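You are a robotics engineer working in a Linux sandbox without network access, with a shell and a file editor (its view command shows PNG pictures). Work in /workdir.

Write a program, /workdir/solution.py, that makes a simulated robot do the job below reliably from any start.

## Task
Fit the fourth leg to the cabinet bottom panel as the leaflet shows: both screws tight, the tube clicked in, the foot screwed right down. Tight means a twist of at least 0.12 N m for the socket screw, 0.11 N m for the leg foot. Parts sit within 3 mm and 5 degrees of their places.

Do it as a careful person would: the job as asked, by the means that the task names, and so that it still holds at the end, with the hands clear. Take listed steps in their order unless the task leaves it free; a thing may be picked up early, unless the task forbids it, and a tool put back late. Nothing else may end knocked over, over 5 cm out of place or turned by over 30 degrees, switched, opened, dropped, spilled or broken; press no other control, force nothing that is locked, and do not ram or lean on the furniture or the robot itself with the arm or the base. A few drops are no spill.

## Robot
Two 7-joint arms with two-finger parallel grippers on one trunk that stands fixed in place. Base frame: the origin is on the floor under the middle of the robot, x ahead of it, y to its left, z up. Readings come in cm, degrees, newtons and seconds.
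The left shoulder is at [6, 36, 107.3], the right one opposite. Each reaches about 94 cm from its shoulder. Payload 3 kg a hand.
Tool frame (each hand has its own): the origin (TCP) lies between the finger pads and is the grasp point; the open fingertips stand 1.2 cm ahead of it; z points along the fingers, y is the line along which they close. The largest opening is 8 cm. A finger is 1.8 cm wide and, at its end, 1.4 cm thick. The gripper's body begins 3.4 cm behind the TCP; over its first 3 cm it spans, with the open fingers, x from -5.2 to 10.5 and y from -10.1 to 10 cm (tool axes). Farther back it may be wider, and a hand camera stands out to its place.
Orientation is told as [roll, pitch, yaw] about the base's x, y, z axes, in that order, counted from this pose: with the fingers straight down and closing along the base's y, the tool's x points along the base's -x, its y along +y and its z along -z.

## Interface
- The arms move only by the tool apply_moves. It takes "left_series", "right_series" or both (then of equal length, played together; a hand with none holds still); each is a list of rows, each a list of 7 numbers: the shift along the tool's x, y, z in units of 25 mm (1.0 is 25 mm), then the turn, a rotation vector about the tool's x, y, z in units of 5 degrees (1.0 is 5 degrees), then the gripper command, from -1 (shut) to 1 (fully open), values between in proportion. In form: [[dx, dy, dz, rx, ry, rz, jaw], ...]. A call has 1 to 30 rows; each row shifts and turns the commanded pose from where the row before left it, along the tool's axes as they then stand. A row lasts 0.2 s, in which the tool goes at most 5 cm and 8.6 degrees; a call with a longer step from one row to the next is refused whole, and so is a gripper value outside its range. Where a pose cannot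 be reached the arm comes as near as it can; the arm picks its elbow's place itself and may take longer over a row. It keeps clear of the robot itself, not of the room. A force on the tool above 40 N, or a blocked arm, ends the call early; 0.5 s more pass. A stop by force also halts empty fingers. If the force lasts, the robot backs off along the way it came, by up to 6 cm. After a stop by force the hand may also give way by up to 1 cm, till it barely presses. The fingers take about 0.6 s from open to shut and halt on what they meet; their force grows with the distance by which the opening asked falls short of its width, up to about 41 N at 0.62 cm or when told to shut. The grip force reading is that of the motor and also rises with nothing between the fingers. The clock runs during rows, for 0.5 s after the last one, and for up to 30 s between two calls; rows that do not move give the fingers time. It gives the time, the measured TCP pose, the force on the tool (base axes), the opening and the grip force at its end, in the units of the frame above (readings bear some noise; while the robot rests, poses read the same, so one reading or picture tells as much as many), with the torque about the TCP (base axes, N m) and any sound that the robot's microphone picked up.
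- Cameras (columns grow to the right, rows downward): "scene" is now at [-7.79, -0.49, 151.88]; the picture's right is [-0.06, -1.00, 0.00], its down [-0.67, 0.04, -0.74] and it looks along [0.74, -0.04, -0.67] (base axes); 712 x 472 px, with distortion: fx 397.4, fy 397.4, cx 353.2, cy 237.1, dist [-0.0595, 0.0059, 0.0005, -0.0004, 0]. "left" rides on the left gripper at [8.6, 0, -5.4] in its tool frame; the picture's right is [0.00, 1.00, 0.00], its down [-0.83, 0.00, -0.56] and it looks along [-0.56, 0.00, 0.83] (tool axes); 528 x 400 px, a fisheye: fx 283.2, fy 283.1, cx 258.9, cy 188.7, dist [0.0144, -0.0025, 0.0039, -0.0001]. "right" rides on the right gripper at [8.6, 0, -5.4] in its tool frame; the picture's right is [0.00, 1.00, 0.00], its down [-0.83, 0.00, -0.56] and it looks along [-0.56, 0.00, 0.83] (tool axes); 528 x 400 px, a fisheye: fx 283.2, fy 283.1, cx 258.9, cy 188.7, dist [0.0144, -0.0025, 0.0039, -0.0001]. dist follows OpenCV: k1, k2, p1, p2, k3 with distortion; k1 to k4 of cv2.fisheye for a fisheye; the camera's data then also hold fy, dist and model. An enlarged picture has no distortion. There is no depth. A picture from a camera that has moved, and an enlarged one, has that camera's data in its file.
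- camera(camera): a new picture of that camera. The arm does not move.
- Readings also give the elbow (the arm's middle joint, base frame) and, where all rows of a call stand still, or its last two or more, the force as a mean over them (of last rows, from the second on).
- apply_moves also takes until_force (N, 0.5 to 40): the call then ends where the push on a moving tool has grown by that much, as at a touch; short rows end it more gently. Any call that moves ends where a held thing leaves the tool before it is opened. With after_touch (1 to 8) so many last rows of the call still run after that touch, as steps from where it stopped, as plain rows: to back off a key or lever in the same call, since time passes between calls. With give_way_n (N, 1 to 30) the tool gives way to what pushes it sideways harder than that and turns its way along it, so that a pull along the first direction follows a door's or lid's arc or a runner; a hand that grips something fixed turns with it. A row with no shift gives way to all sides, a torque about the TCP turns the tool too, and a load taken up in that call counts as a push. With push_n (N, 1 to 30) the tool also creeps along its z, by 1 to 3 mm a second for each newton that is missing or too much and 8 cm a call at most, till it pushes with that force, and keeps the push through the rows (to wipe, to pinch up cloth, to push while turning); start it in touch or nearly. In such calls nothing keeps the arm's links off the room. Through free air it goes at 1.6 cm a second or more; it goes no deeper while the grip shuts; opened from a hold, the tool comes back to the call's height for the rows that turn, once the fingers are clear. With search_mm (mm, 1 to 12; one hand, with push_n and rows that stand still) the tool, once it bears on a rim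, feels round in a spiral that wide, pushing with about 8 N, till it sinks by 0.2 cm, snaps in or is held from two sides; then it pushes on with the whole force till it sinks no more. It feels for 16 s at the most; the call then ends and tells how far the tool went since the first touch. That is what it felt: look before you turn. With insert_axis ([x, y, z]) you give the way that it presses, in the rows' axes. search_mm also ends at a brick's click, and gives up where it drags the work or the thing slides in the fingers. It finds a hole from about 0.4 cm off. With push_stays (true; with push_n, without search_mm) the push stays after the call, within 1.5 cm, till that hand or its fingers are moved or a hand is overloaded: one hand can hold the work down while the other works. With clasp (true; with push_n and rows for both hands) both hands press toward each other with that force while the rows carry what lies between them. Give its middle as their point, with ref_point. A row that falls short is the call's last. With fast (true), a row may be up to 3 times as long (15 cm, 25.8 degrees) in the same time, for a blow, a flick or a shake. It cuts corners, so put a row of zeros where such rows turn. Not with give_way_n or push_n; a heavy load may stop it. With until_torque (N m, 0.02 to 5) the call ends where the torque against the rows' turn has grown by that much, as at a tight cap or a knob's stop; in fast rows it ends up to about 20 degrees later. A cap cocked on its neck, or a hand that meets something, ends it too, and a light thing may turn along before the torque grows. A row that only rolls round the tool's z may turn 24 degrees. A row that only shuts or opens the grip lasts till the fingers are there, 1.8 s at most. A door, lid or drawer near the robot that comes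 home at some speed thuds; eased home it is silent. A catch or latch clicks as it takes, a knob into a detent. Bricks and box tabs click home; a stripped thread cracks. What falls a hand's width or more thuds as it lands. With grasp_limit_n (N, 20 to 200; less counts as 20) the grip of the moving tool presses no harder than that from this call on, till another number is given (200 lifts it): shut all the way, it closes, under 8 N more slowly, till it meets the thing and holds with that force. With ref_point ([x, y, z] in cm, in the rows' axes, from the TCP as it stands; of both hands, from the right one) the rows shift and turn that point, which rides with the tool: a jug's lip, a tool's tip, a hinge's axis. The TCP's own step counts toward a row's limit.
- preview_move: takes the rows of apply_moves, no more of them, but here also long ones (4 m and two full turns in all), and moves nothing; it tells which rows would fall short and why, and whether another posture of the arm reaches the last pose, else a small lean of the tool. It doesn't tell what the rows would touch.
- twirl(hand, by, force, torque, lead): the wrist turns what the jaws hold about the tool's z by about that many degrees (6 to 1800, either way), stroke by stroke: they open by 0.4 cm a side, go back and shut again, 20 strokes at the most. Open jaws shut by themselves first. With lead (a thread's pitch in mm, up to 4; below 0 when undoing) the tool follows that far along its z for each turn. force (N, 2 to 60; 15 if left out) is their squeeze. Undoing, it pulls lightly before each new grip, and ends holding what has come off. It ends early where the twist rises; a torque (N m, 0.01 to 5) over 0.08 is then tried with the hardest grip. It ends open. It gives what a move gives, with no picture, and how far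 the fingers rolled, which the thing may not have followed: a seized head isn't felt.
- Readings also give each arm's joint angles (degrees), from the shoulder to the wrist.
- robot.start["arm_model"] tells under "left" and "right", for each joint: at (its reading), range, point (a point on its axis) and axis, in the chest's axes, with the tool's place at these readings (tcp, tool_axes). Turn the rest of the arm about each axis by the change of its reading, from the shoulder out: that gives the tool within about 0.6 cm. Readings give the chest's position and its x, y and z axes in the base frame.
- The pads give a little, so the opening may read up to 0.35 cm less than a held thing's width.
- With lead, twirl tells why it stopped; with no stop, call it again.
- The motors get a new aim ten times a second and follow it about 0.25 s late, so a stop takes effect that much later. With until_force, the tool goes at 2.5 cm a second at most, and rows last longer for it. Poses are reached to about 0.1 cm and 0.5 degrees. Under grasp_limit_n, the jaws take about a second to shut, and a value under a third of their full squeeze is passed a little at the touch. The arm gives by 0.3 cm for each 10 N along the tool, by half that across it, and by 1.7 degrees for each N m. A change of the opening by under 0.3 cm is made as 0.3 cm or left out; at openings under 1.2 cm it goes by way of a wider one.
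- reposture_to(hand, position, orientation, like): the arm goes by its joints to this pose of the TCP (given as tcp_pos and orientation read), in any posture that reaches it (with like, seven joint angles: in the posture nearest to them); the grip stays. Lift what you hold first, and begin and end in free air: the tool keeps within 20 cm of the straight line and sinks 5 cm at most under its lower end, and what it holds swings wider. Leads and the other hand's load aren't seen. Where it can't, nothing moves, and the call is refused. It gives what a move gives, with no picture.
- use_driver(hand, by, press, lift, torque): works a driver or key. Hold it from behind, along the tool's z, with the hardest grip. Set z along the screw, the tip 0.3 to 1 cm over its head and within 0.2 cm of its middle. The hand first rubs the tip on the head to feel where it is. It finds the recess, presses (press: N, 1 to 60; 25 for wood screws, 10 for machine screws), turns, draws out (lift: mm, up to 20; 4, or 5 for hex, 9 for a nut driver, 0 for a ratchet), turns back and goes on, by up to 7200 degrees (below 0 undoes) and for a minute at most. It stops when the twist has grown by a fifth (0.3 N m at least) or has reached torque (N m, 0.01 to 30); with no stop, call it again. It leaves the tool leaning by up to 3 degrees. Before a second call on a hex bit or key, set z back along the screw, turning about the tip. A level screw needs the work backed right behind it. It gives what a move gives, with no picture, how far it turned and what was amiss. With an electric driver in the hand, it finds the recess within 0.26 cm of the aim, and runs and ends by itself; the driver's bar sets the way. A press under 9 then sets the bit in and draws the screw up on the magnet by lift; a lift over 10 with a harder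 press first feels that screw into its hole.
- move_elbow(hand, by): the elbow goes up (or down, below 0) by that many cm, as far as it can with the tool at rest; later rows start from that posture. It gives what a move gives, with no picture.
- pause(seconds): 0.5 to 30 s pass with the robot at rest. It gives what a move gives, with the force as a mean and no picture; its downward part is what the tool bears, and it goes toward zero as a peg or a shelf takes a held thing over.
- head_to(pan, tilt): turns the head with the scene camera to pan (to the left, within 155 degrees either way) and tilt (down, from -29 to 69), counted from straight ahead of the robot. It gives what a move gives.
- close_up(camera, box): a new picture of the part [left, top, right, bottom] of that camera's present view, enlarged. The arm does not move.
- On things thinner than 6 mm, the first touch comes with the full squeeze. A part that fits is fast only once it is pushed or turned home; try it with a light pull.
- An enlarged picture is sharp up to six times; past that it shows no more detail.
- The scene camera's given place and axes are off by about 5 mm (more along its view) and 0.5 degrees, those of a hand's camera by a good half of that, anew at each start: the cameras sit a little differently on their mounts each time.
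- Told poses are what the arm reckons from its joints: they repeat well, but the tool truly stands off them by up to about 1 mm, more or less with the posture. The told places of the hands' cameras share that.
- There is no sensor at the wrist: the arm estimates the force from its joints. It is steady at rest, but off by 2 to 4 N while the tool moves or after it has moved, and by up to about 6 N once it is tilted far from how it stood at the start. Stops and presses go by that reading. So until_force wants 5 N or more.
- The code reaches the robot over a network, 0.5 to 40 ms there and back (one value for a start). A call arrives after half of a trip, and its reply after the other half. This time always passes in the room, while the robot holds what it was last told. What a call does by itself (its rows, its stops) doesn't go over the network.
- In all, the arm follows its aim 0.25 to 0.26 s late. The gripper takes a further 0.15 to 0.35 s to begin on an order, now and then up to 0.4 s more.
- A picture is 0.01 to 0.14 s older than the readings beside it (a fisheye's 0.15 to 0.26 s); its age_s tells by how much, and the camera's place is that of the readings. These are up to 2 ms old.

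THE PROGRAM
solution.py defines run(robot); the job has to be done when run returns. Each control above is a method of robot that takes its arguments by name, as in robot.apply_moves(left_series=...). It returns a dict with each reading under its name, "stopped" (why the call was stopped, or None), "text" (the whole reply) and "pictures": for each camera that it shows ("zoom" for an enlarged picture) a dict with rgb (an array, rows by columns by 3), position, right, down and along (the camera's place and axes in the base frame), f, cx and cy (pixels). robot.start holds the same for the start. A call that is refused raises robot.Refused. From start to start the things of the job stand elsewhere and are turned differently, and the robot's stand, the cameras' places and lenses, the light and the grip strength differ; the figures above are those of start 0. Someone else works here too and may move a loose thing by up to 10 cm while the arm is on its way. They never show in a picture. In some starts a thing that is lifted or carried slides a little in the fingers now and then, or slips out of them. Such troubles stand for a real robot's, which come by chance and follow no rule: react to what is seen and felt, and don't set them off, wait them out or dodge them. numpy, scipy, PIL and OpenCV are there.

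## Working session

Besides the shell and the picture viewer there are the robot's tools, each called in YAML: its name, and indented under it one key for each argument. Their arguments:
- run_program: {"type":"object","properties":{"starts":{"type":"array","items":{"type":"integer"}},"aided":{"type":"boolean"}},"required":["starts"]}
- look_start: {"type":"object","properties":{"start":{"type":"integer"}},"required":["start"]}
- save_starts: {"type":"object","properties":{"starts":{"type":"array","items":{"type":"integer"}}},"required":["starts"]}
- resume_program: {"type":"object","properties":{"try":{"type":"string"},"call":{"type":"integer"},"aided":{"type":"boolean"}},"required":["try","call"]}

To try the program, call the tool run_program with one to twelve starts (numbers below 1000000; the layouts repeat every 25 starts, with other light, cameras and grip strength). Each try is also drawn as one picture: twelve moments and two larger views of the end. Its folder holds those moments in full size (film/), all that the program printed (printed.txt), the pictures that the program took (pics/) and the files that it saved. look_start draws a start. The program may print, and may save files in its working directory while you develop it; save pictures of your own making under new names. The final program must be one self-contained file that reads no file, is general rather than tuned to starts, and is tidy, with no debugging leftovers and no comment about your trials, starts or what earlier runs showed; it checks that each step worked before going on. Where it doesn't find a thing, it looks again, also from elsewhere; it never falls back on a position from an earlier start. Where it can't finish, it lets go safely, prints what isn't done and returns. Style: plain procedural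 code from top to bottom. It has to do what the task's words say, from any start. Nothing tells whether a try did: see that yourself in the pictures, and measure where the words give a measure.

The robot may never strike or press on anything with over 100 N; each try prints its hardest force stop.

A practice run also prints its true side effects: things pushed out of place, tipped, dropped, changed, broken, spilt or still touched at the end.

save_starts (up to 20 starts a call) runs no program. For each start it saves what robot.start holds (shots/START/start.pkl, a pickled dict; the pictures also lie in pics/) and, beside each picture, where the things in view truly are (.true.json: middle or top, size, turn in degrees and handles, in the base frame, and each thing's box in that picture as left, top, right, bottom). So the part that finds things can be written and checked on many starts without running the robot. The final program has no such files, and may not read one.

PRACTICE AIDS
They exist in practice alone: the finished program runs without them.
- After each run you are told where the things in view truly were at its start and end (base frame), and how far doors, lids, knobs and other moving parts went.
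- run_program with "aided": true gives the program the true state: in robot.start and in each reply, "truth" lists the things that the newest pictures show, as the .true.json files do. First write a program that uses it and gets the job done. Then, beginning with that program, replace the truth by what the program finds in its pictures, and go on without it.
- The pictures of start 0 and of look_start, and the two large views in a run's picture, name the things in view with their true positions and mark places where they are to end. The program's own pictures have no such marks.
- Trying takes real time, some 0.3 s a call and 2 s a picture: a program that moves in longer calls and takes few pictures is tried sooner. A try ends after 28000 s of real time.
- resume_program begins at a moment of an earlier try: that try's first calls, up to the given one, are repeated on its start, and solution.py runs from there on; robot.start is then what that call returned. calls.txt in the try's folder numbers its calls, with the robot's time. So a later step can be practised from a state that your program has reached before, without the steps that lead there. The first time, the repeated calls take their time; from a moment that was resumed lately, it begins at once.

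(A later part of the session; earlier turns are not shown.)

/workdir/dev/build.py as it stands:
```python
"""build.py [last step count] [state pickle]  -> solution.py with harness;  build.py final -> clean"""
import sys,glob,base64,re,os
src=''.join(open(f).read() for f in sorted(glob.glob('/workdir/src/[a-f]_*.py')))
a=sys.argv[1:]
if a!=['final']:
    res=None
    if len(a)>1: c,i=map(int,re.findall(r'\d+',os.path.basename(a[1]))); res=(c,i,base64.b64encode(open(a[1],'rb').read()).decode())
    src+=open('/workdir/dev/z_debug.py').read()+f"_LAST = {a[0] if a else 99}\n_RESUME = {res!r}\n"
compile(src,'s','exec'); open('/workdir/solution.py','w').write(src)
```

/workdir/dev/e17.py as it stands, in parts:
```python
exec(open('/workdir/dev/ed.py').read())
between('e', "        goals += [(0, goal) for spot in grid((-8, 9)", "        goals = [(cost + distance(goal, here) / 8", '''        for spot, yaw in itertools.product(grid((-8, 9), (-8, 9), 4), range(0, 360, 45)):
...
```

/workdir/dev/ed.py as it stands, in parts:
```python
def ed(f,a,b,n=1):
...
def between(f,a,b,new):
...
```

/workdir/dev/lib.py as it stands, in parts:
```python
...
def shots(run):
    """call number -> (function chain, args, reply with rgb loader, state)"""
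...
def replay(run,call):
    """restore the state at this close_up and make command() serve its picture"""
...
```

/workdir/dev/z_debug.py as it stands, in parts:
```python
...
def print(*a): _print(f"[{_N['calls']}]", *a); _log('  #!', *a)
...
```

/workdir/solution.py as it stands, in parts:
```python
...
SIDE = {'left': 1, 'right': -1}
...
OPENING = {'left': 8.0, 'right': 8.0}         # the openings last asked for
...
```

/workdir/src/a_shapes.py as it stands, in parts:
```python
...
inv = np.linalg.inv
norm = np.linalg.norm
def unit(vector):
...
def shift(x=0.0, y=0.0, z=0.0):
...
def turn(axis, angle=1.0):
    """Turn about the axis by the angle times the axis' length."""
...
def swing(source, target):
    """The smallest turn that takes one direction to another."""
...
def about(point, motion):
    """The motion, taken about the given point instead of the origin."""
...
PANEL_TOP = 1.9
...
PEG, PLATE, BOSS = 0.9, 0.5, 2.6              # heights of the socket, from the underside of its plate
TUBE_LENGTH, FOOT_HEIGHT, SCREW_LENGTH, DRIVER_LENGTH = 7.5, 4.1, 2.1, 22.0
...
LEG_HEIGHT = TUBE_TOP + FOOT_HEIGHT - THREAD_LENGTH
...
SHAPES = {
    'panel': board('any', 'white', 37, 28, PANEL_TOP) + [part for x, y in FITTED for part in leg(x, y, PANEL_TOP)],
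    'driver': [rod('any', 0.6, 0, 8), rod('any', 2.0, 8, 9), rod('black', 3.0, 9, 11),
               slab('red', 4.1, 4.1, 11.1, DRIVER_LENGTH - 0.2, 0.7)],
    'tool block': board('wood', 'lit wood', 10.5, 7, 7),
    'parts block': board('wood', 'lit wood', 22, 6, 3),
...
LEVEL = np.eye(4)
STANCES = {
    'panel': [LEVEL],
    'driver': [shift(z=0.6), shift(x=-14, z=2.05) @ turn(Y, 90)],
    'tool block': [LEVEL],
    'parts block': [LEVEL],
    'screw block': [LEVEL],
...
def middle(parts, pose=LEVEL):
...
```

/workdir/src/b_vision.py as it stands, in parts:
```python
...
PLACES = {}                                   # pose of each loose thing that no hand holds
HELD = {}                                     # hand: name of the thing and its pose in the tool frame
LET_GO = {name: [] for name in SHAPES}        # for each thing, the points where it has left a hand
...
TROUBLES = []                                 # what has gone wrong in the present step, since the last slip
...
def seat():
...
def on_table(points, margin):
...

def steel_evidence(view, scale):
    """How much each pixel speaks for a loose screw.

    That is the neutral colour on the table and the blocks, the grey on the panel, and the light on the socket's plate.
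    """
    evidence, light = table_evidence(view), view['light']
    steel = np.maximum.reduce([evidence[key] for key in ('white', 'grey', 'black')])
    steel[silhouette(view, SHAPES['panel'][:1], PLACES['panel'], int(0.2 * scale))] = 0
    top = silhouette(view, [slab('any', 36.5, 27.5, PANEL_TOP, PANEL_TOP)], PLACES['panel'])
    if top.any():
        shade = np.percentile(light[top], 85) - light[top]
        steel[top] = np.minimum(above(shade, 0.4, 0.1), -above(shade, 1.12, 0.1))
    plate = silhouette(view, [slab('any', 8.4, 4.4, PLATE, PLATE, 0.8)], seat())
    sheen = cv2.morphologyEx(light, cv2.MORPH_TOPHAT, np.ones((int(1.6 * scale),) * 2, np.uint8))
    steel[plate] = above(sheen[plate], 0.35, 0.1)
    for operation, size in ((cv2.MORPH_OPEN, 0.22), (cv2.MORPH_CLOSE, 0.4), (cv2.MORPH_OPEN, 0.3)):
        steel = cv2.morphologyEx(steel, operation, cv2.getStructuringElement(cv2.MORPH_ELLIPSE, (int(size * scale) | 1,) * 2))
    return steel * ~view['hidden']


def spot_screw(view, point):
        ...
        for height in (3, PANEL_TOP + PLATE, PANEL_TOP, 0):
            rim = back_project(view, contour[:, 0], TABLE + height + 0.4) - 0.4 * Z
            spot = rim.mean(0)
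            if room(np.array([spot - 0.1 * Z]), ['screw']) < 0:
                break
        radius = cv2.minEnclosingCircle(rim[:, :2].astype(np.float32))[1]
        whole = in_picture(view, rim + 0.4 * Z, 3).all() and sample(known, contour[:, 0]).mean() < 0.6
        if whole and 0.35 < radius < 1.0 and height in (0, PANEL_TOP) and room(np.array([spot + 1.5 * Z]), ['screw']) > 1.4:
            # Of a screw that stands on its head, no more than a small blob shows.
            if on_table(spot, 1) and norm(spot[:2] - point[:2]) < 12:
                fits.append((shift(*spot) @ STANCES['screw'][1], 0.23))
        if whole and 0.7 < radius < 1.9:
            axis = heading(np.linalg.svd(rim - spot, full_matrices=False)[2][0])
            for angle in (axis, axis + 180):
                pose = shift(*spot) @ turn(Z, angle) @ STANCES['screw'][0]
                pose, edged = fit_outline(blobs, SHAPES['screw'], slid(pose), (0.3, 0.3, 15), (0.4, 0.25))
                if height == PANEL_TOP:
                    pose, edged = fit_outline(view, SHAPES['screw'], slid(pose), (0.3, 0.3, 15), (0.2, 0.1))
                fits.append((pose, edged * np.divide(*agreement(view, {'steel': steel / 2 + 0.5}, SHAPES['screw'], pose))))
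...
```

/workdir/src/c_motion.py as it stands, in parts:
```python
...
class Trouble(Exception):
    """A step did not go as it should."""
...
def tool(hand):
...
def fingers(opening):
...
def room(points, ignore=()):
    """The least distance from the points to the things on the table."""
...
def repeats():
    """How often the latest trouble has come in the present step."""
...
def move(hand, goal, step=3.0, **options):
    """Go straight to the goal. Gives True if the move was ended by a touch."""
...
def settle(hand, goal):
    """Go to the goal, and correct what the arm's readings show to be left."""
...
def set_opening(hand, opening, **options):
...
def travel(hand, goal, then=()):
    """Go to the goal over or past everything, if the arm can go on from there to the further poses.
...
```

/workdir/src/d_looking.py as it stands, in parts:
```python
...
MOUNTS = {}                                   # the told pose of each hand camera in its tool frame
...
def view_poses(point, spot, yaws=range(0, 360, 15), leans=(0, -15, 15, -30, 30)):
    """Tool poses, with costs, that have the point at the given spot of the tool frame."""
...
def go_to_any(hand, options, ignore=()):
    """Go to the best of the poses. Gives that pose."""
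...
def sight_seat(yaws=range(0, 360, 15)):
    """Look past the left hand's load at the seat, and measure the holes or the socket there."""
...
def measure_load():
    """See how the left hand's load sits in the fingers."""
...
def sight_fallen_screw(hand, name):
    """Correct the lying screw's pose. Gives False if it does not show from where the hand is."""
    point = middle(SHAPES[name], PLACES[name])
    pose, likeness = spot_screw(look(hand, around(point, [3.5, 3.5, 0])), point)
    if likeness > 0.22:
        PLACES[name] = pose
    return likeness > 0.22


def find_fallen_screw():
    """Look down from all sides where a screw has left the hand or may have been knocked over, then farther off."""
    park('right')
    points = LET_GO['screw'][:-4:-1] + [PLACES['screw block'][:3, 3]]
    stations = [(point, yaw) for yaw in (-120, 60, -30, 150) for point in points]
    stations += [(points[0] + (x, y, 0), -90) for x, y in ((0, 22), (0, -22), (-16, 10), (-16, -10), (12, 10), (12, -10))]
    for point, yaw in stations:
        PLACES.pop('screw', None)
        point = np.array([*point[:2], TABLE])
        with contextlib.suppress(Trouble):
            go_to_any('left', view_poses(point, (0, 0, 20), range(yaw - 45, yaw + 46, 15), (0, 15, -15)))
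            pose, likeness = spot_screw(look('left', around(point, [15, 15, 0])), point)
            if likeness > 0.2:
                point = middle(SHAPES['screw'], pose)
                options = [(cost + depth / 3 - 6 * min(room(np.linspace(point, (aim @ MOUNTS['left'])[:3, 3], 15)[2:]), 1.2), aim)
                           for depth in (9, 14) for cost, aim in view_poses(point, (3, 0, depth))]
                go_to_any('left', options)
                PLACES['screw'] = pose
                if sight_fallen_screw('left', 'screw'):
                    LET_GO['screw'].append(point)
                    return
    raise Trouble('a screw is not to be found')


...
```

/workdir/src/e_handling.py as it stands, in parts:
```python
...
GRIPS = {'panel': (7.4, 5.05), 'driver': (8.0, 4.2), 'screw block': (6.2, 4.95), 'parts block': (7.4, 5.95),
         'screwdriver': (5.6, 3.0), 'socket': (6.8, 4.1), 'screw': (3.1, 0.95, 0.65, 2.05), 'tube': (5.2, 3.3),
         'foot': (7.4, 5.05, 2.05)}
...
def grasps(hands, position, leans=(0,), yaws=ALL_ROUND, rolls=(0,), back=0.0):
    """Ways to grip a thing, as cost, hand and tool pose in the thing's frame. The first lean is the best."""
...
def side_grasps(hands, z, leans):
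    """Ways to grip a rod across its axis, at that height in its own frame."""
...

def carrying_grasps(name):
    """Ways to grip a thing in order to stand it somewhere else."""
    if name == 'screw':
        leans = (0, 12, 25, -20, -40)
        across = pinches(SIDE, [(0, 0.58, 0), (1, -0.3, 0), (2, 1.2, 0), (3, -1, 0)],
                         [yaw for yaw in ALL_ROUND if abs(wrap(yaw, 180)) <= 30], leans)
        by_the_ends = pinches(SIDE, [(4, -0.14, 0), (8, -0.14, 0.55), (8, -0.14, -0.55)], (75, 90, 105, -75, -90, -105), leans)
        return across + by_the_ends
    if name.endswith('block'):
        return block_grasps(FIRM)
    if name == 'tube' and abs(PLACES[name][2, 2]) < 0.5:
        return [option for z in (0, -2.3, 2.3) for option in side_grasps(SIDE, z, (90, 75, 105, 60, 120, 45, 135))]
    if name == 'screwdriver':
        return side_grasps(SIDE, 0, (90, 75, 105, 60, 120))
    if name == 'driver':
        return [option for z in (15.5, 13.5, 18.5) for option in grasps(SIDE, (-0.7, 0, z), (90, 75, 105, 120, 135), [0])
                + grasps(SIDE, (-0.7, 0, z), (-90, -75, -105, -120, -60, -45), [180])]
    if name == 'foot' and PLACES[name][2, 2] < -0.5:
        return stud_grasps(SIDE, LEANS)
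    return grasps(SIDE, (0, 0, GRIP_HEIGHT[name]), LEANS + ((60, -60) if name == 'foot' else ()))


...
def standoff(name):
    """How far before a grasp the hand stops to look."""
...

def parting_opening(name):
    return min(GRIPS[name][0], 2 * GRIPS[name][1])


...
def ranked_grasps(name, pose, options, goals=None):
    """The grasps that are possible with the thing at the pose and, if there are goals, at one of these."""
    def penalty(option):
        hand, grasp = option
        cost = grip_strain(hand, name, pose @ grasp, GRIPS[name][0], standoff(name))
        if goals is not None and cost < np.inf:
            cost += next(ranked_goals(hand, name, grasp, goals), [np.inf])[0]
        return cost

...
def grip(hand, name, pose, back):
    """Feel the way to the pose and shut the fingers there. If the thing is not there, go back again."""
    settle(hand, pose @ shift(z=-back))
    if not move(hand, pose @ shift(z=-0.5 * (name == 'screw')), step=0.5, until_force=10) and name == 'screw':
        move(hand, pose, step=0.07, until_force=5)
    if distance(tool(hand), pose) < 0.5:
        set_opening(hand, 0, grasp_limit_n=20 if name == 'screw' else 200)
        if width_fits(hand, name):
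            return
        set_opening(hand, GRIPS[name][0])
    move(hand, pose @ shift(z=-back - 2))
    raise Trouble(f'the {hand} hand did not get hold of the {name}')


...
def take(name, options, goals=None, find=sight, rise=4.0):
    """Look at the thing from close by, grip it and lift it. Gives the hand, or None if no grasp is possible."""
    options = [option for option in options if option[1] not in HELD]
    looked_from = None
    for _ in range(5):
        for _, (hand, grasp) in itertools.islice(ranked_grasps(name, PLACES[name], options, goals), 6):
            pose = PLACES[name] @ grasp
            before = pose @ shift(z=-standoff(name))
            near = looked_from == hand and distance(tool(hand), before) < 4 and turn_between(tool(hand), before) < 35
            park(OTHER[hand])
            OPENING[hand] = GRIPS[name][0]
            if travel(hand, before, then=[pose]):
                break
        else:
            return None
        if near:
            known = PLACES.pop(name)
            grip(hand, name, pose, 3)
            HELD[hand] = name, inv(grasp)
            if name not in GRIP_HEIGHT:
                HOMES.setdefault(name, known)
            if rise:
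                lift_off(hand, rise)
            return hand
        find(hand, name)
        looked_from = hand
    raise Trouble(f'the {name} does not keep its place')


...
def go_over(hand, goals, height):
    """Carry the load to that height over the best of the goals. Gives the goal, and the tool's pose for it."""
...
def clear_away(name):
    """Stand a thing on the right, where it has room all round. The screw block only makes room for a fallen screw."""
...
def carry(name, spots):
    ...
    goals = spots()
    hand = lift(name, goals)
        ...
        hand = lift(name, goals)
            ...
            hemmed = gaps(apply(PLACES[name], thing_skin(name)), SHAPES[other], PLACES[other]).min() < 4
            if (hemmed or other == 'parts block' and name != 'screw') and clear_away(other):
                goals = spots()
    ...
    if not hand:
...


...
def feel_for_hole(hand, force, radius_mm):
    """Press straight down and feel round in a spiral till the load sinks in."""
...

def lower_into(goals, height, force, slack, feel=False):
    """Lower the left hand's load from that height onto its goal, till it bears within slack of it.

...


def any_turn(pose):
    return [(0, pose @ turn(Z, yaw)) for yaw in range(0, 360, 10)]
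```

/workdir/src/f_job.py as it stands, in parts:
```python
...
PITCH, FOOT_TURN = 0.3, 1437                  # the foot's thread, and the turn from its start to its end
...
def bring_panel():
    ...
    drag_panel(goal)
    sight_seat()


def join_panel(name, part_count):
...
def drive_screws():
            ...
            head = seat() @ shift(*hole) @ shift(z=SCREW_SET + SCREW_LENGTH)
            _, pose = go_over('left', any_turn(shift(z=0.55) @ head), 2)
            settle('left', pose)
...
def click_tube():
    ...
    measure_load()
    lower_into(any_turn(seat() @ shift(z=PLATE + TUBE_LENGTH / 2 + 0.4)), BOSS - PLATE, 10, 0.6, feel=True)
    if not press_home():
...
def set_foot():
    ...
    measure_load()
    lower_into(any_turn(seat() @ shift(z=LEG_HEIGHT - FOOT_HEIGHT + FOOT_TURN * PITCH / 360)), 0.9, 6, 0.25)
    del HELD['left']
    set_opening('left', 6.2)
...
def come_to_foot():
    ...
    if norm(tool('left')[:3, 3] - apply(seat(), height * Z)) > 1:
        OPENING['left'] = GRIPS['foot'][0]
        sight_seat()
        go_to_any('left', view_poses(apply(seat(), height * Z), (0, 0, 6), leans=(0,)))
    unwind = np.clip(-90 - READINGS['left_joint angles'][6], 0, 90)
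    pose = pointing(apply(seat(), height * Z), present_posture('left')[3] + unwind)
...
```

```bash
cd /workdir; cat dev/z_debug.py; cat dev/ed.py; cat dev/t32.py; cat dev/t31.py; cat dev/dr.sh dev/lg.sh
```

```text
# ======== development harness
import pickle, traceback, base64, time
np.set_printoptions(precision=2, suppress=True, linewidth=220)
_N = {'calls': 0, 'truth': [], 'replies': []}
_KEYS = 'PLACES HELD HOMES DONE EDGES FAULTS MOUNTS LENSES OPENING DRAWN FOOT_TURNS LET_GO'.split()
_NAMES = {'panel': 'cabinet bottom panel', 'driver': 'electric cross screwdriver', 'tool block': 'tool block', 'parts block': 'leg parts block',
          'screw block': 'screw block', 'screwdriver': 'cross screwdriver', 'socket': 'leg socket', 'foot': 'leg foot', 'tube': 'leg tube', 'screw': 'socket screw'}
def _log(*a):
    with open('log.txt', 'a') as f: f.write(' '.join(map(str, a)) + '\n')
def _state():
    s = {k: globals()[k] for k in _KEYS}
    s['LENSES'] = {c: {k: (v.shape if k == 'rgb' else v) for k, v in l.items()} for c, l in LENSES.items()}
    s['panel'] = SHAPES['panel'][14:]; s['READINGS'] = {k: v for k, v in READINGS.items() if k.startswith(('left_', 'right_', 'time'))}
    return pickle.dumps(s)
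def _restore(b):
    s = pickle.loads(b)
    for k in _KEYS:
        o = globals()[k]; o.clear(); o.extend(s.get(k, [])) if isinstance(o, list) else o.update(s.get(k, {}))
    for n in SHAPES: LET_GO.setdefault(n, [])
    if isinstance(s.get('FALLEN'), list): LET_GO['screw'] = s['FALLEN']
    for l in LENSES.values(): l['rgb'] = np.zeros(l['rgb'], np.uint8)
    SHAPES['panel'] = (SHAPES['panel'][:14] + leg(*SEAT[:3, 3]))[:s['panel']] if isinstance(s['panel'], int) else SHAPES['panel'][:14] + s['panel']; READINGS.update(s['READINGS'])
def _err(name, pose):
    ts = [t for t in _N['truth'] if t['name'] == _NAMES.get(name)]
    if not ts: return ''
    c = apply(pose, [0, 0, .85]) if name == 'socket' else middle(SHAPES[name], pose)
    t = min(ts, key=lambda t: norm(c - t['centre']))
    return f"{name} err {c - t['centre']} tilt {angle_between(pose[:3, 2], Z):.1f}/{t.get('tilt')} yaw {wrap(heading(pose[:3, 0]) - t.get('yaw', 0), 180):.1f}"
_command = command
_SKIP = []; _DROPS = {}; _RNG = []; _PLAN = {}; _DROP_P = [1.0]; _DROP_ROWS = [22]
def _inject(k):
    h = 'left' if 'left_series' in k else 'right'
    rows = k[h + '_series']
    if not _RNG: _RNG.append(np.random.default_rng(int(abs(LENSES['scene']['f']) * 1000) + _N['calls']))
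    for x in SIDE:
        if x not in HELD: _PLAN.pop(x, None)
    if h not in HELD or len(k) > 1 or not _DROPS.get(HELD[h][0]) or OTHER[h] in HELD: return None
    if h not in _PLAN: _PLAN[h] = _RNG[0].integers(1, _DROP_ROWS[0] if h == 'left' and HELD[h][0] in GRIP_HEIGHT else 16) if _RNG[0].random() < _DROP_P[0] else 1e9
    if len(rows) < 3 or _PLAN[h] >= len(rows): _PLAN[h] -= len(rows); return None
    n = int(max(_PLAN.pop(h), 0)); _DROPS[HELD[h][0]] -= 1
    jaw = min(width(h) + 0.6, 8) / 4 - 1
    still = [0, 0, 0, 0, 0, 0]
    rows = rows[:max(n - 1, 0)] + [r[:6] + [jaw] for r in (rows + [still] * 3)[max(n - 1, 0):n + 3]] + [still + [jaw], still + [-1]]
    return {h + '_series': rows[-30:]}
def command(name, **k):
    k2 = _inject(k) if name == 'apply_moves' else None
    r = _command(name, **(k2 or k)); _N['calls'] += 1
    if k2: r['stopped'] = 'INJECTED: the held thing left the tool'
    if 'truth' in r and r.get('pictures'): _N['truth'] = r['truth']
    _N['replies'].append((_N['calls'], name, k, {a: ({c: {x: y for x, y in p.items() if x != 'rgb'} for c, p in b.items()} if a == 'pictures' else b) for a, b in r.items() if a != 'text'}, _state() if name == 'close_up' else None))
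    fr = '>'.join(f.name for f in traceback.extract_stack()[:-1] if f.name in globals() and f.name not in ('run', 'attempt', 'follow', '_run') and f.name[0] != '_')
    h = k.get('hand') or ('left' if 'left_series' in k else 'right' if 'right_series' in k else None)
    if name != 'pause' and (name != 'preview_move' or len(r) > 4 and any('short' in x for x in r)):
        s = f"{_N['calls']} t{READINGS['time_s']:.0f} {fr} {name if name != 'apply_moves' else ''}"
        if h and name != 'preview_move': s += f" {h[0].upper()} {np.array(READINGS[h + '_tcp_pos'])} {np.round(READINGS[h + '_orientation']).astype(int)} F{np.round(READINGS[h + '_force']).astype(int)} w{width(h)} j{np.round(READINGS[h + '_joint angles'])[[2, 4, 5, 6]].astype(int)}"
        s += ''.join(f" |{x}: {str(r[x])[:110]}" for x in r if (x in ('heard', 'turned', 'fingers rolled') or 'reach' in x or 'short' in x or 'went' in x or x == 'stopped') and r[x])
        _log(s)
    return r
def _watch(fn, after):
    f = globals()[fn]
    def _w(*a, **k):
        r = f(*a, **k); after(r, *a, **k); return r
    globals()[fn] = _w
_watch('notice', lambda r, *a: [_log('  # seen', _err(n, PLACES[n])) for n in r[0]])
_watch('sight_screw', lambda r, *a: _log('  # screw', _err('screw', PLACES['screw'])))
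_watch('spot_screw', lambda r, *a: _log('  # spot', r[1] and '%.2f %s %.0f %s' % (r[1], r[0][:3, 3], heading(r[0][:3, 2]), _err('screw', r[0])), [(t['centre'], t['tilt']) for t in _N['truth'] if t['name'] == 'socket screw']))
_watch('survey', lambda r: [_log('  # after', _err(n, PLACES[n]) if n in PLACES else n + ' unknown', [(t['centre'], t.get('tilt')) for t in _N['truth'] if t['name'] == _NAMES[n]]) for n in loose(THINGS) if LET_GO[n] and TROUBLES and n in TROUBLES[-1].split()])
_watch('feel_screw', lambda r, *a: _log('  # felt', r))
_watch('find_tip', lambda r, *a: _log('  # tip contrast %.3f' % r[1], [r[0] - t['pivot'] for t in _N['truth'] if t['name'].endswith('screwdriver shaft')]))
_watch('fit_tube_end', lambda r, *a: _log('  # tube end %.3f' % r))
_watch('twist_foot', lambda r, p, a: _log('  # twist %.1f %.3f %.1f' % (a, r, sum(FOOT_TURNS))))
_watch('fit_outline', lambda r, *a: _log('  # outline share %.2f' % r[1]))
_watch('sight_holes', lambda r: _log('  # seat', seat()[:3, 3], '%.2f' % heading(seat()[:3, 0])))
_watch('sight_seat', lambda r, *a: _log('  # seat', seat()[:3, 3], '%.2f' % heading(seat()[:3, 0]), _err('socket', seat()) if 'socket' in DONE else ''))
_watch('measure_load', lambda r: _log('  # load', HELD['left'][1][:3, 3], HELD['left'][1][:3, 2], _err(HELD['left'][0], tool('left') @ HELD['left'][1])))
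_watch('calibrate_hand_camera', lambda r: _log('  # fault', FAULTS['left'][:3, 3], turn_vector(FAULTS['left']), seat()[:3, 3]))
STEPS[2] = STEPS[2][0], calibrate_hand_camera, True
_print = print
def print(*a): _print(f"[{_N['calls']}]", *a); _log('  #!', *a)
_attempt = attempt
def attempt(step):
    names = [n for n, s, _ in STEPS if s is step]
    if names:
        _log('#STEP', names[0], 'call', _N['calls']); open(f"state_{_N['calls']}_{_ALL.index(names[0])}.pkl", 'wb').write(_state())
    return _attempt(step)
_ALL = [n for n, *_ in STEPS]
_run = run
def run(robot):
    global start
    if _RESUME:
        _N['calls'] = _RESUME[0]
        def start(robot): _restore(base64.b64decode(_RESUME[2])); READINGS['robot'] = robot
    STEPS[:] = [s for i, s in enumerate(STEPS) if (_RESUME[1] if _RESUME else 0) <= i < _LAST and i not in _SKIP]
    try: _run(robot)
    except Exception: print(traceback.format_exc()[-900:])
    pickle.dump(_N['replies'], open('replies.pkl', 'wb'))
def ed(f,a,b,n=1):
    p=[x for x in __import__('glob').glob('/workdir/src/*.py') if x.split('/')[-1].startswith(f)][0] if '/' not in f else f
    s=open(p).read(); assert s.count(a)==n,(s.count(a),a); open(p,'w').write(s.replace(a,b))

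def between(f,a,b,new):
    import glob
    p=glob.glob(f'/workdir/src/{f}_*.py')[0]; s=open(p).read(); i=s.index(a); j=s.index(b,i) if b else len(s)
    open(p,'w').write(s[:i]+new+s[j:])
exec(open('/workdir/dev/lib.py').read())
for run in sorted(glob.glob('/workdir/runs/0[34]*_start*')):
  if not os.path.exists(run+'/replies.pkl') or 'find_fallen_screw' not in open(run+'/log.txt').read(): continue
  sh=shots(run); k=0; out=[]
  for c in sh:
    if sh[c][0].endswith(('find_fallen_screw>look','sight_fallen_screw>look')) and k<24:
        k+=1
        try: cam,pic,truth=replay(run,c)
        except Exception as e: continue
        v=look(cam,np.array([[70,0,74.]])); PLACES.pop('screw',None)
        pt=back_project(v,v['centre']*0+np.array(v['light'].shape[::-1])/2,TABLE)[0]
        pose,l=spot_screw(v,pt)
        ts=[(t['centre'],t['tilt']) for t in truth if t['name']=='socket screw' and t['tilt']>30]
        if l>0.2:
            m=middle(SHAPES['screw'],pose); d=min([norm(m[:2]-t[0][:2]) for t in ts],default=99)
            out.append(f"{c}:{'H' if pose[2,2]<-.5 else 'L'}{'' if d<0.7 else '!%.0f'%d}{'*' if d<1.5 and (ts[0][1]>150)!=(pose[2,2]<-.5) else ''}")
        else: out.append('-')
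  print(run[-12:],' '.join(out))
exec(open('/workdir/dev/lib.py').read())
print(pickle.load(open(glob.glob('/workdir/shots/*/start.pkl')[0],'rb'))['arm_model']['right']['range'])
for run,lo,name in (('044/150',271,'tube'),('042/144',241,'driver')):
    sh=shots(run); c=[n for n in sh if n>lo][1]
    replay(run,c); P=PLACES[name]; print(name,middle(SHAPES[name],P),P[:3,2])
    GRIPS['tube']=(8,3.3)
    base=carrying_grasps(name) if name=='tube' else [o for z in (15.5,13.5,18.5,5) for o in grasps(SIDE,(-0.7,0,z),(90,75,105,120,135,60,45),[0])+grasps(SIDE,(-0.7,0,z),(-90,-75,-105,-120,-60,-45,-135),[180])]
    for skew in (-50,-35,-20,20,35,50):
        opts=[(c,h,about([0,0,g[2,3]],turn(X,skew))@g) for c,h,g in base]
        g=list(itertools.islice(ranked_grasps(name,P,opts),1))
        st=min((stretch(h,P@g),h) for c,h,g in opts if (P@g)[2,2]<-.45 and abs((P@g)[2,1])<.3)
        print(skew,'minst %.1f %s'%st,[(round(c,1),h,(P@gr)[:3,3],(P@gr)[:3,2]) for c,(h,gr) in g])
#!/bin/bash
# drops and what was found after them
for r in runs/$1_start*; do echo == $r; grep "left the tool\|# after" $r/log.txt | grep -v '#!' | sed -e 's/ F\[.*//; s/  */ /g; s/\([0-9]\) t\([0-9]*\) [a-z_>]*>\([a-z_]*>[a-z_]*>[a-z_]*\)/\1 t\2 \3/' | uniq | cut -c1-130 | head -${2:-14}; done
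#!/bin/bash
# lg.sh run [from call] [to call] : compact log
awk -v a=${2:-0} -v b=${3:-99999} '{ if ($1 ~ /^[0-9]+$/) n=$1; if (n>=a && n<=b) print }' $1/log.txt | grep -v "settle>move" | sed -e 's/the commanded pose.*//; s/stopped in row/row/; s/ (\(left\|right\) hand)//; s/the force on the tool changed by as much as was asked/TOUCH/; s/  */ /g; s/\([0-9]\) t\([0-9]*\) [a-z_>]*>\([a-z_]*>[a-z_]*>[a-z_]*\)/\1 t\2 \3/' | cut -c1-${W:-170}
```

```bash
cd /workdir; cat > /tmp/e1.py <<'EOF'
exec(open('/workdir/dev/ed.py').read())
# 1 screw on its head
ed('b', """            # Of a screw that stands on its head, no more than a small blob shows.
            if on_table(spot, 1) and norm(spot[:2] - point[:2]) < 12:
                fits.append((shift(*spot) @ STANCES['screw'][1], 0.23))""",
"""            # Of a screw that stands on its head, no more than a small blob shows.
            if on_table(spot, 1) and norm(spot[:2] - point[:2]) < 12:
                fits.append((shift(*spot) @ STANCES['screw'][1], (MAYBE_SCREW + SURELY_SCREW) / 2))""")
ed('b', """def steel_evidence(view, scale):""", """MAYBE_SCREW, SURELY_SCREW = 0.2, 0.22         # the likeness that is worth a closer look, and that of a lying screw


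def steel_evidence(view, scale):""")
ed('d', """    if likeness > 0.22:
        PLACES[name] = pose
    return likeness > 0.22
""", """    if likeness > SURELY_SCREW:
        PLACES[name] = pose
    return likeness > SURELY_SCREW


def confirm_screw(pose):
    \"\"\"Look from close by whether a screw lies about the pose.\"\"\"
    point = middle(SHAPES['screw'], pose)
    options = [(cost + depth / 3 - 6 * min(room(np.linspace(point, (aim @ MOUNTS['left'])[:3, 3], 15)[2:], ['screw']), 1.2), aim)
               for depth in (9, 14) for cost, aim in view_poses(point, (3, 0, depth))]
    go_to_any('left', options)
    PLACES['screw'] = pose
    return sight_fallen_screw('left', 'screw')


def tip_over_screw(pose):
    \"\"\"Push over a screw that stands on its head, with the shut fingertips.\"\"\"
    set_opening('left', 0)
    start = go_to_any('left', view_poses(pose[:3, 3], (2.8, 0, 0.55), leans=(0, 15, -15)))
    move('left', shift(*3.8 * unit(start[:3, 0] * [1, 1, 0])) @ start, step=0.3, until_force=8)
    OPENING['left'] = GRIPS['foot'][0]
""")
between('d', """            if likeness > 0.2:
                point = middle(SHAPES['screw'], pose)""", """    raise Trouble('a screw is not to be found')""",
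"""            found = likeness > MAYBE_SCREW and confirm_screw(pose)
            if likeness > MAYBE_SCREW and not found and pose[2, 2] < -0.5:
                tip_over_screw(pose)
                found = confirm_screw(pose)
            if found:
                LET_GO['screw'].append(middle(SHAPES['screw'], PLACES['screw']))
                return
""")
ed('d', """    OPENING['left'] = GRIPS['foot'][0]


def find_fallen""", """    OPENING['left'] = 8.0


def find_fallen""")
# 2 slides
between('e', "def lower_into(", "def any_turn", '''def lower_into(goals, height, force, slack, tries=9, feel=False):
    """Lower the left hand's load from that height onto its goal, till it bears within slack of it.

    Where it lands on a rim, it is tried a little to the side, first in the way that the camera judges worst.
    """
    goal, pose = go_over('left', goals, height + 1.5)
    for x, y in ((0, 0), (1, 0), (-1, 0), (0, 1), (0, -1), (2, 0), (-2, 0), (3, 0), (-3, 0))[:tries]:
        aim = shift(*(0.09 * (x * pose[:3, 0] + y * pose[:3, 1]))[:2]) @ pose
        settle('left', shift(z=height) @ aim)
        move('left', shift(z=-0.5) @ aim, step=0.15, until_force=force)
        if feel and tool('left')[2, 3] > pose[2, 3] + slack:
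            feel_for_hole('left', force, 3)
        if tool('left')[2, 3] < pose[2, 3] + slack:
            return goal
        move('left', shift(z=pose[2, 3] + height - tool('left')[2, 3]) @ tool('left'))
    raise Trouble(f'the {HELD["left"][0]} does not go in')


''')
s=open('/workdir/src/e_handling.py').read().rstrip('\n')+'''


def gauge_load():
    """Touch the panel with the left hand's load, to feel how far it has slid down in the fingers."""
    name, in_hand = HELD['left']
    height = PANEL_TOP + {'socket': PEG, 'tube': TUBE_LENGTH / 2, 'foot': 0}[name]
    _, pose = go_over('left', [goal for spot in ((0, 0), (3, -4), (-3, -4))
                               for goal in any_turn(PLACES['panel'] @ shift(*spot, height))], 1.6)
    if move('left', shift(z=-0.8) @ pose, step=0.1, until_force=6):
        HELD['left'] = name, inv(pose) @ shift(z=pose[2, 3] - tool('left')[2, 3]) @ pose @ in_hand
    move('left', shift(z=2) @ pose)


def take_aim():
    """Measure the seat, and how the load sits in the fingers. After trouble, that is felt as well as seen."""
    sight_seat()
    if TROUBLES and HELD['left'][0] in ('socket', 'tube', 'foot'):
        gauge_load()
    measure_load()


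'''
open('/workdir/src/e_handling.py','w').write(s)
ed('f', """    sight_seat()
    measure_load()
""", """    take_aim()
""", 3)
ed('f', """        sight_seat()
        measure_load()
        goal =""", """        take_aim()
        goal =""")
ed('f', """            sight_seat()
            measure_load()
""", """            take_aim()
""")
ed('f', "any_turn(shift(z=0.55) @ head)", "any_turn(shift(z=0.75) @ head)")
ed('f', "BOSS - PLATE, 10, 0.6, feel=True)", "BOSS - PLATE + 0.6, 10, 1.05, feel=True)")
ed('f', """    lower_into(any_turn(seat() @ shift(z=LEG_HEIGHT - FOOT_HEIGHT + FOOT_TURN * PITCH / 360)), 0.9, 6, 0.25)
""", """    goal = seat() @ shift(z=LEG_HEIGHT - FOOT_HEIGHT + FOOT_TURN * PITCH / 360)
    # A stud that is pushed in off the middle may jam and draw the tube out, so tries to the side come last.
    lower_into(any_turn(goal), 1.4, 6, 0.25, tries=1 if repeats() < 2 else 5)
""")
# 3 skewed grasps
ed('e', """def carrying_grasps(name):""", '''def with_skews(options):
    """These ways to grip a lying rod, and as a last resort the same askew. The fingers then turn the rod square."""
    return options + [(cost + 12, hand, about(grasp[2, 3] * Z, turn(X, skew)) @ grasp)
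                      for cost, hand, grasp in options for skew in (-35, 35)]


def askew(name, grasp):
    return name in ('tube', 'driver') and abs(grasp[2, 1]) > 0.3


def carrying_grasps(name):''')
ed('e', """        return [option for z in (0, -2.3, 2.3) for option in side_grasps(SIDE, z, (90, 75, 105, 60, 120, 45, 135))]""",
"""        leans = (90, 75, 105, 60, 120, 45, 135)
        return with_skews(side_grasps(SIDE, 0, leans)) + side_grasps(SIDE, -2.3, leans) + side_grasps(SIDE, 2.3, leans)""")
ed('e', """        return [option for z in (15.5, 13.5, 18.5) for option in grasps(SIDE, (-0.7, 0, z), (90, 75, 105, 120, 135), [0])
                + grasps(SIDE, (-0.7, 0, z), (-90, -75, -105, -120, -60, -45), [180])]""",
"""        return with_skews([option for z in (15.5, 13.5, 18.5) for option in grasps(SIDE, (-0.7, 0, z), (90, 75, 105, 120, 135), [0])
                           + grasps(SIDE, (-0.7, 0, z), (-90, -75, -105, -120, -60, -45), [180])])""")
ed('e', """def parting_opening(name):""", """def coming_opening(name, grasp):
    return 8.0 if askew(name, grasp) else GRIPS[name][0]


def parting_opening(name):""")
ed('e', "pose @ grasp, GRIPS[name][0], standoff(name))", "pose @ grasp, coming_opening(name, grasp), standoff(name))")
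ed('e', """            OPENING[hand] = GRIPS[name][0]
            if travel(hand, before""", """            OPENING[hand] = coming_opening(name, grasp)
            if travel(hand, before""")
ed('e', """            HELD[hand] = name, inv(grasp)
            if name not in""", """            squaring = swing(grasp[2, :3], grasp[2, :3] * [1, 0, 1]) if askew(name, grasp) else LEVEL
            HELD[hand] = name, squaring @ inv(grasp)
            if name not in""")
ed('e', """    settle(hand, pose @ shift(z=-back))
    if not move(hand, pose @""", """    opening = OPENING[hand]
    settle(hand, pose @ shift(z=-back))
    if not move(hand, pose @""")
ed('e', """        set_opening(hand, GRIPS[name][0])
    move(hand, pose @ shift(z=-back - 2))""", """        set_opening(hand, opening)
    move(hand, pose @ shift(z=-back - 2))""")
# 4
ed('e', """            if (hemmed or other == 'parts block' and name != 'screw') and clear_away(other):""",
"""            crowding = other == 'parts block' and name != 'screw' and any(ranked_grasps(name, PLACES[name], carrying_grasps(name)))
            if (hemmed or crowding) and clear_away(other):""")
EOF
python3 /tmp/e1.py && grep -n "take_aim\|sight_seat()" src/f_job.py; cat dev/mkstate.py; grep -n "#STEP\|#!" runs/044_start150/log.txt runs/044_start155/log.txt runs/044_start156/log.txt | cut -c1-150
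```

```text
71:    sight_seat()
88:    take_aim()
170:        take_aim()
250:            take_aim()
325:    take_aim()
351:    take_aim()
365:        sight_seat()
"""mkstate.py run call stepindex -> state file at the last close_up at or before call"""
import sys,pickle,glob
run=glob.glob('/workdir/runs/'+sys.argv[1].replace('/','_start'))[0]
n,s=[(x[0],x[4]) for x in pickle.load(open(run+'/replies.pkl','rb')) if x[4] and x[0]<=int(sys.argv[2])][-1]
f=f'{run}/state_{n}_{sys.argv[3]}.pkl'; open(f,'wb').write(s); print(f)
runs/044_start150/log.txt:3:#STEP find the things call 2
runs/044_start150/log.txt:10:#STEP bring the panel within reach call 11
runs/044_start150/log.txt:24:#STEP measure the seat call 26
runs/044_start150/log.txt:38:#STEP seat the socket call 42
runs/044_start150/log.txt:62:#STEP stand the screws in their holes call 67
runs/044_start150/log.txt:134:#STEP put the screw block back call 142
runs/044_start150/log.txt:148:#STEP drive the screws call 159
runs/044_start150/log.txt:202:#STEP put the driver back call 218
runs/044_start150/log.txt:228:#STEP click the tube in call 248
runs/044_start150/log.txt:245:  #! Trouble: the tube slipped out of the right hand
runs/044_start150/log.txt:269:  #! Trouble: no hand can move the tube
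runs/044_start150/log.txt:281:  #! Trouble: no hand can move the tube
runs/044_start150/log.txt:293:  #! Trouble: no hand can move the tube
runs/044_start150/log.txt:305:  #! Trouble: no hand can move the tube
runs/044_start150/log.txt:306:#STEP put the parts block back call 320
runs/044_start150/log.txt:320:#STEP put the panel back call 335
runs/044_start150/log.txt:334:#STEP put the screwdriver back call 352
runs/044_start150/log.txt:335:  #! Not done: click the tube in; stand the foot on its thread; screw the foot down
runs/044_start155/log.txt:3:#STEP find the things call 2
runs/044_start155/log.txt:10:#STEP bring the panel within reach call 11
runs/044_start155/log.txt:11:#STEP measure the seat call 11
runs/044_start155/log.txt:25:#STEP seat the socket call 27
runs/044_start155/log.txt:50:#STEP stand the screws in their holes call 53
runs/044_start155/log.txt:150:#STEP put the screw block back call 156
runs/044_start155/log.txt:160:  #! Trouble: the screw block slipped out of the right hand
runs/044_start155/log.txt:177:#STEP drive the screws call 188
runs/044_start155/log.txt:236:#STEP put the driver back call 251
runs/044_start155/log.txt:261:#STEP click the tube in call 280
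runs/044_start155/log.txt:277:  #! Trouble: the tube slipped out of the right hand
runs/044_start155/log.txt:284:  #! Trouble: the tube is not where it was
runs/044_start155/log.txt:332:#STEP stand the foot on its thread call 357
runs/044_start155/log.txt:408:  #! Trouble: the foot does not go in
runs/044_start155/log.txt:415:  #! Trouble: stopped in row 5 (left hand): the force on the tool passed its limit at 50 N (the readings are from after 
runs/044_start155/log.txt:422:  #! Trouble: the foot slipped out of the left hand
runs/044_start155/log.txt:430:  #! Trouble: the foot has been moved
runs/044_start155/log.txt:438:  #! Trouble: the foot has been moved
runs/044_start155/log.txt:446:  #! Trouble: the foot has been moved
runs/044_start155/log.txt:454:  #! Trouble: the foot has been moved
runs/044_start155/log.txt:455:#STEP put the parts block back call 484
runs/044_start155/log.txt:456:#STEP put the panel back call 484
runs/044_start155/log.txt:457:#STEP put the screwdriver back call 484
runs/044_start155/log.txt:459:  #! Not done: stand the foot on its thread; screw the foot down
runs/044_start156/log.txt:3:#STEP find the things call 2
runs/044_start156/log.txt:10:#STEP bring the panel within reach call 11
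runs/044_start156/log.txt:11:#STEP measure the seat call 11
runs/044_start156/log.txt:25:#STEP seat the socket call 27
runs/044_start156/log.txt:52:#STEP stand the screws in their holes call 54
runs/044_start156/log.txt:85:  #! Trouble: the screw slipped out of the left hand
runs/044_start156/log.txt:188:  #! Trouble: the screw slipped out of the left hand
runs/044_start156/log.txt:814:  #! Trouble: a screw is not to be found
runs/044_start156/log.txt:1366:  #! 
```

```bash
cd /workdir; sed -n 243,250p runs/044_start150/log.txt | cut -c1-150; S=$(python3 dev/mkstate.py 044/150 282 8); echo $S; python3 dev/build.py 9 $S; sed -n 186,192p runs/044_start156/log.txt | cut -c1-150
```

```text
264 t357 click_tube>fetch_tube>take_anyhow>take>grip>set_opening  R [ 87.99 -42.04  76.46] [-15   0  80] F[ 1 -1  1] w3.19 j[  2  -4  39 -82]
265 t358 click_tube>fetch_tube>take_anyhow>take>lift_off>move  R [ 87.95 -42.03  80.36] [-15   0  80] F[ 1 -2  1] w1.6 j[  2  -5  40 -82] |stopped: st
  #! Trouble: the tube slipped out of the right hand
266 t360 recover>move  R [ 87.97 -42.05  85.33] [-15   0  80] F[ 1 -1 -1] w0.0 j[  2  -5  43 -82]
268 t363 recover>survey>park>travel  R [ 39.99 -54.98 104.02] [ 0  0 80] F[ 1 -2  1] w0.0 j[  -4   -2   56 -107]
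269 t363 recover>survey>look close_up
  # after tube err [0.19 0.18 0.  ] tilt 90.0/90 yaw 83.1 [([92.9, -40.9, 75.7], 90)]
271 t368 click_tube>fetch_tube>face_tube>go_to_any>travel  R [ 87.58 -45.14  83.1 ] [-31 -15 109] F[ 2 -1  1] w0.0 j[  12   30   37 -140]
/workdir/runs/044_start150/state_279_8.pkl
166 t179 set_screws>stand_fallen_screw>lay_out>carry>lift>take>lift_off>move  L [81.9  28.71 81.29] [   0    0 -104] F[0 0 2] w0.99 j[ 27 -28  59 -87]
168 t181 set_screws>stand_fallen_screw>lay_out>carry>set_down>go_over>travel  L [82.03 28.15 84.42] [   0    0 -126] F[0 1 3] w0.4 j[  31  -30   62 -1
  #! Trouble: the screw slipped out of the left hand
169 t182 recover>move  L [81.98 28.09 89.43] [   0    0 -126] F[0 0 1] w0.0 j[  32  -29   66 -108]
171 t186 recover>survey>park>travel  L [ 40.13  54.94 103.97] [   0    0 -110] F[ 0 -1  1] w0.0 j[  24   13   57 -149]
172 t186 recover>survey>look close_up
174 t190 set_screws>take_screw>take>travel  L [61.02  5.24 88.97] [   0    0 -102] F[1 0 3] w3.1 j[ 46 -34  50 -51]
```

resume_program:
  try: "044_start150"
  call: 279
  aided: true

```text
start 150: the program ran to its end; ended at 542 s after 38 calls; force stops 0; side effects: none; picture: runs/045_start150/film.png
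truly, at the start (base frame, cm): cabinet bottom panel middle [84.4, 20.9, 80.1], turned -82.0 degrees; leg socket middle [64.5, -19.5, 77.8], turned -91.0 degrees; socket screw middle [73.1, -15.9, 77.2], turned 121.0 degrees; socket screw middle [75.7, -20.2, 77.2], turned 121.0 degrees; leg tube middle [88.7, -39.9, 75.7], turned 27.0 degrees; leg foot middle [64.4, -39.0, 75.9], turned -167.0 degrees; cross screwdriver middle [63.6, 10.7, 75.5], turned -87.0 degrees; leg parts block middle [64.5, -25.5, 75.5], turned -91.0 degrees; electric cross screwdriver middle [89.4, -24.0, 89.9], turned -90.0 degrees; screw block middle [74.4, -18.1, 75.5], turned -59.0 degrees; way bar (green end pushed in: it drives in; red: o middle [88.9, -24.0, 84.8], slid to 0.5 (shut -0.5, open 0.5); electric cross screwdriver shaft middle [89.5, -24.0, 79.5], turned to 0.0 degrees (shut 0.0, open 360.0); tool block middle [89.5, -24.0, 77.5], turned -90.0 degrees
truly, at the end (base frame, cm): cabinet bottom panel middle [81.8, 21.8, 80.1], turned -81.0 degrees; leg socket middle [74.9, 8.5, 76.7], turned -81.0 degrees; socket screw middle [75.4, 5.3, 75.7], turned 158.0 degrees; socket screw middle [74.3, 11.8, 75.7], turned 158.0 degrees; leg tube middle [92.9, -40.9, 75.7], turned -12.0 degrees; leg foot middle [64.4, -39.0, 75.9], turned -167.0 degrees
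truly, parts that move: way bar (green end pushed in: it drives in; red: o slides from -5 (shut) to 5 (open) mm: 5 at the start, 5 to 5 on the way, 5 at the end; electric cross screwdriver shaft turns from 0 (shut) to 360 (open) degrees: 0 at the start, -4317.1 to 0 on the way, -4317.1 at the end
[285] Trouble: no hand can move the tube
[295] Trouble: no hand can move the tube
[305] Trouble: no hand can move the tube
[315] Trouble: no hand can move the tube
[317] Not done: click the tube in
```

```bash
cd /workdir; cat dev/lib.py | head -60; cat > dev/t33.py <<'EOF'
exec(open('/workdir/dev/lib.py').read())
run='045/150'; name='tube'
sh=shots(run); c=[n for n in sh if n>279][1]
replay(run,c); P=PLACES[name]; print(name,middle(SHAPES[name],P),P[:3,2],P[:3,0])
leans = (90, 75, 105, 60, 120, 45, 135)
for z in (0,-2.3,2.3):
  for skew in (-50,-35,35,50):
    opts=[(c,h,about([0,0,g[2,3]],turn(X,skew))@g) for c,h,g in side_grasps(SIDE,z,leans)]
    g=list(itertools.islice(ranked_grasps(name,P,opts),1))
    print(z,skew,[(round(c,1),h,(P@gr)[:3,3],(P@gr)[:3,2]) for c,(h,gr) in g])
EOF
python3 dev/t33.py; W=150 dev/lg.sh runs/045_start150 279 296
```

```text
import glob,pickle,sys
exec(''.join(open(f).read() for f in sorted(glob.glob('/workdir/src/[a-f]_*.py'))))
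np.set_printoptions(precision=2, suppress=True, linewidth=200)
import re,json,os
def restore(b):
    s=pickle.loads(b)
    for k in 'PLACES HELD HOMES DONE EDGES FAULTS MOUNTS LENSES OPENING DRAWN LET_GO'.split():
        o=globals()[k]; o.clear(); o.extend(s.get(k,[])) if isinstance(o,list) else o.update(s.get(k,{}))
    for n in SHAPES: LET_GO.setdefault(n, [])
    for l in LENSES.values(): l['rgb']=np.zeros(l['rgb'],np.uint8)
    SHAPES['panel']=(SHAPES['panel'][:14]+leg(*SEAT[:3,3]))[:s['panel']] if isinstance(s['panel'],int) else SHAPES['panel'][:14]+s['panel']; READINGS.update(s['READINGS'])
_cache={}
def shots(run):
    """call number -> (function chain, args, reply with rgb loader, state)"""
    run=run if run.startswith('/') else glob.glob('/workdir/runs/'+run.replace('/','_start'))[0]
    if run not in _cache:
        R=[x for x in pickle.load(open(run+'/replies.pkl','rb')) if x[4]]
        chain={int(l.split()[0]):l.split()[2] for l in open(run+'/log.txt') if re.match(r'\d+ t.* close_up',l)}
        files=sorted(glob.glob(run+'/pics/*_zoom.png'),key=lambda f:int(f.split('/')[-1].split('_')[0]))[-len(R):]
        _cache[run]={n:(chain[n],k,r,s,f) for (n,_,k,r,s),f in zip(R,files)}
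    return _cache[run]
def replay(run,call):
    """restore the state at this close_up and make command() serve its picture"""
    global command
    chain,k,r,s,f=shots(run)[call]; restore(s)
    pic=dict(r['pictures']['zoom'],rgb=cv2.imread(f)[...,::-1].copy())
    def command(name,**a): return {'pictures':{'zoom':pic},'stopped':None}
    return k['camera'],pic,r.get('truth',[])
def draw(pic,view,parts,pose,col=(0,255,0),im=None,gain=1):
    im=np.clip(pic['rgb'][...,::-1]*float(gain),0,255).astype(np.uint8) if im is None else im
    for p in parts:
        h=cv2.convexHull(np.round(project(view,apply(pose,p['outline']))*16).astype(np.int32)); cv2.polylines(im,[h],True,col,1,cv2.LINE_AA,4)
    return im
def sheet(ims,cols=4,w=380,out='/workdir/my/a.png'):
    t=[]
    for im in ims:
        s=w/max(im.shape[:2]); im=cv2.resize(im,None,fx=s,fy=s,interpolation=cv2.INTER_AREA); c=np.zeros((w,w,3),np.uint8); c[:im.shape[0],:im.shape[1]]=im[:w,:w]; t.append(c)
    while len(t)%cols: t.append(t[0]*0)
    cv2.imwrite(out,np.vstack([np.hstack(t[i:i+cols]) for i in range(0,len(t),cols)]))
def label(im,s): cv2.putText(im,str(s),(4,22),0,.7,(0,255,255),2); return im
tube [ 92.93 -40.66  75.7 ] [0.22 0.97 0.  ] [ 0.  0. -1.]
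0 -50 []
0 -35 []
0 35 []
0 50 []
-2.3 -50 []
-2.3 -35 []
-2.3 35 [(np.float64(16.3), 'right', array([ 92.25, -43.4 ,  76.26]), array([ 0.59,  0.41, -0.7 ]))]
-2.3 50 []
2.3 -50 []
2.3 -35 []
2.3 35 []
2.3 50 []
281 t403 face_tube>go_to_any>travel R [ 88.28 -45.47 83.42] [-28 -18 111] F[ 0 -1 2] w7.42 j[ 10 28 46 -137]
283 t404 face_tube>sight>look close_up
 # seen tool block err [-0.27 -0.38 0. ] tilt 0.0/0 yaw 2.8
 # seen tube err [0.03 0.24 0. ] tilt 90.0/90 yaw 89.2
285 t405 fetch_tube>face_tube>look close_up
 # tube end 0.608
 # tube end 0.826
 #! Trouble: no hand can move the tube
286 t433 recover>move R [ 88.3 -45.38 88.4 ] [-28 -18 111] F[ 1 -1 2] w7.42 j[ 10 28 49 -135]
288 t436 survey>park>travel R [ 40.02 -54.91 103.99] [ 0 0 106] F[ 2 -1 0] w7.42 j[ -4 -2 56 -134]
289 t436 recover>survey>look close_up
 # after tube err [0.03 0.24 0. ] tilt 90.0/90 yaw 89.2 [([92.9, -40.9, 75.7], 90)]
291 t440 face_tube>go_to_any>travel R [ 88.27 -45.63 83.16] [-27 -18 111] F[ 1 -2 1] w7.42 j[ 9 29 48 -137]
293 t441 face_tube>sight>look close_up
 # seen tool block err [-0.31 -0.35 0. ] tilt 0.0/0 yaw 3.2
 # seen tube err [-0.02 0.15 0. ] tilt 90.0/90 yaw -89.9
295 t442 fetch_tube>face_tube>look close_up
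 # tube end 0.615
 # tube end 0.833
 #! Trouble: no hand can move the tube
296 t469 recover>move R [ 88.3 -45.52 88.15] [-28 -18 111] F[ 1 -2 1] w7.42 j[ 9 28 50 -136]
```

```bash
cd /workdir; python3 - <<'EOF'
exec(open('/workdir/dev/ed.py').read())
ed('e', """        leans = (90, 75, 105, 60, 120, 45, 135)
        return with_skews(side_grasps(SIDE, 0, leans)) + side_grasps(SIDE, -2.3, leans) + side_grasps(SIDE, 2.3, leans)""",
"""        return with_skews([option for z in (0, -2.3, 2.3) for option in side_grasps(SIDE, z, (90, 75, 105, 60, 120, 45, 135))])""")
EOF
python3 dev/build.py 9 runs/044_start150/state_279_8.pkl
```

```text
(no output)
```

resume_program:
  try: "044_start150"
  call: 279
  aided: true

```text
start 150: the program ran to its end; ended at 597 s after 56 calls; force stops 0; side effects: none; picture: runs/046_start150/film.png
truly, at the start (base frame, cm): cabinet bottom panel middle [84.4, 20.9, 80.1], turned -82.0 degrees; leg socket middle [64.5, -19.5, 77.8], turned -91.0 degrees; socket screw middle [73.1, -15.9, 77.2], turned 121.0 degrees; socket screw middle [75.7, -20.2, 77.2], turned 121.0 degrees; leg tube middle [88.7, -39.9, 75.7], turned 27.0 degrees; leg foot middle [64.4, -39.0, 75.9], turned -167.0 degrees; cross screwdriver middle [63.6, 10.7, 75.5], turned -87.0 degrees; leg parts block middle [64.5, -25.5, 75.5], turned -91.0 degrees; electric cross screwdriver middle [89.4, -24.0, 89.9], turned -90.0 degrees; screw block middle [74.4, -18.1, 75.5], turned -59.0 degrees; way bar (green end pushed in: it drives in; red: o middle [88.9, -24.0, 84.8], slid to 0.5 (shut -0.5, open 0.5); electric cross screwdriver shaft middle [89.5, -24.0, 79.5], turned to 0.0 degrees (shut 0.0, open 360.0); tool block middle [89.5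, -24.0, 77.5], turned -90.0 degrees
truly, at the end (base frame, cm): cabinet bottom panel middle [81.8, 21.8, 80.1], turned -81.0 degrees; leg socket middle [74.9, 8.5, 76.7], turned -81.0 degrees; leg tube middle [92.9, -40.9, 75.7], turned -12.0 degrees; leg foot middle [64.4, -39.0, 75.9], turned -167.0 degrees
truly, parts that move: way bar (green end pushed in: it drives in; red: o slides from -5 (shut) to 5 (open) mm: 5 at the start, 5 to 5 on the way, 5 at the end; electric cross screwdriver shaft turns from 0 (shut) to 360 (open) degrees: 0 at the start, -4317.1 to 0 on the way, -4317.1 at the end
[290] Trouble: no hand can move the tube
[305] Trouble: no hand can move the tube
[319] Trouble: no hand can move the tube
[333] Trouble: no hand can move the tube
[335] Not done: click the tube in
```

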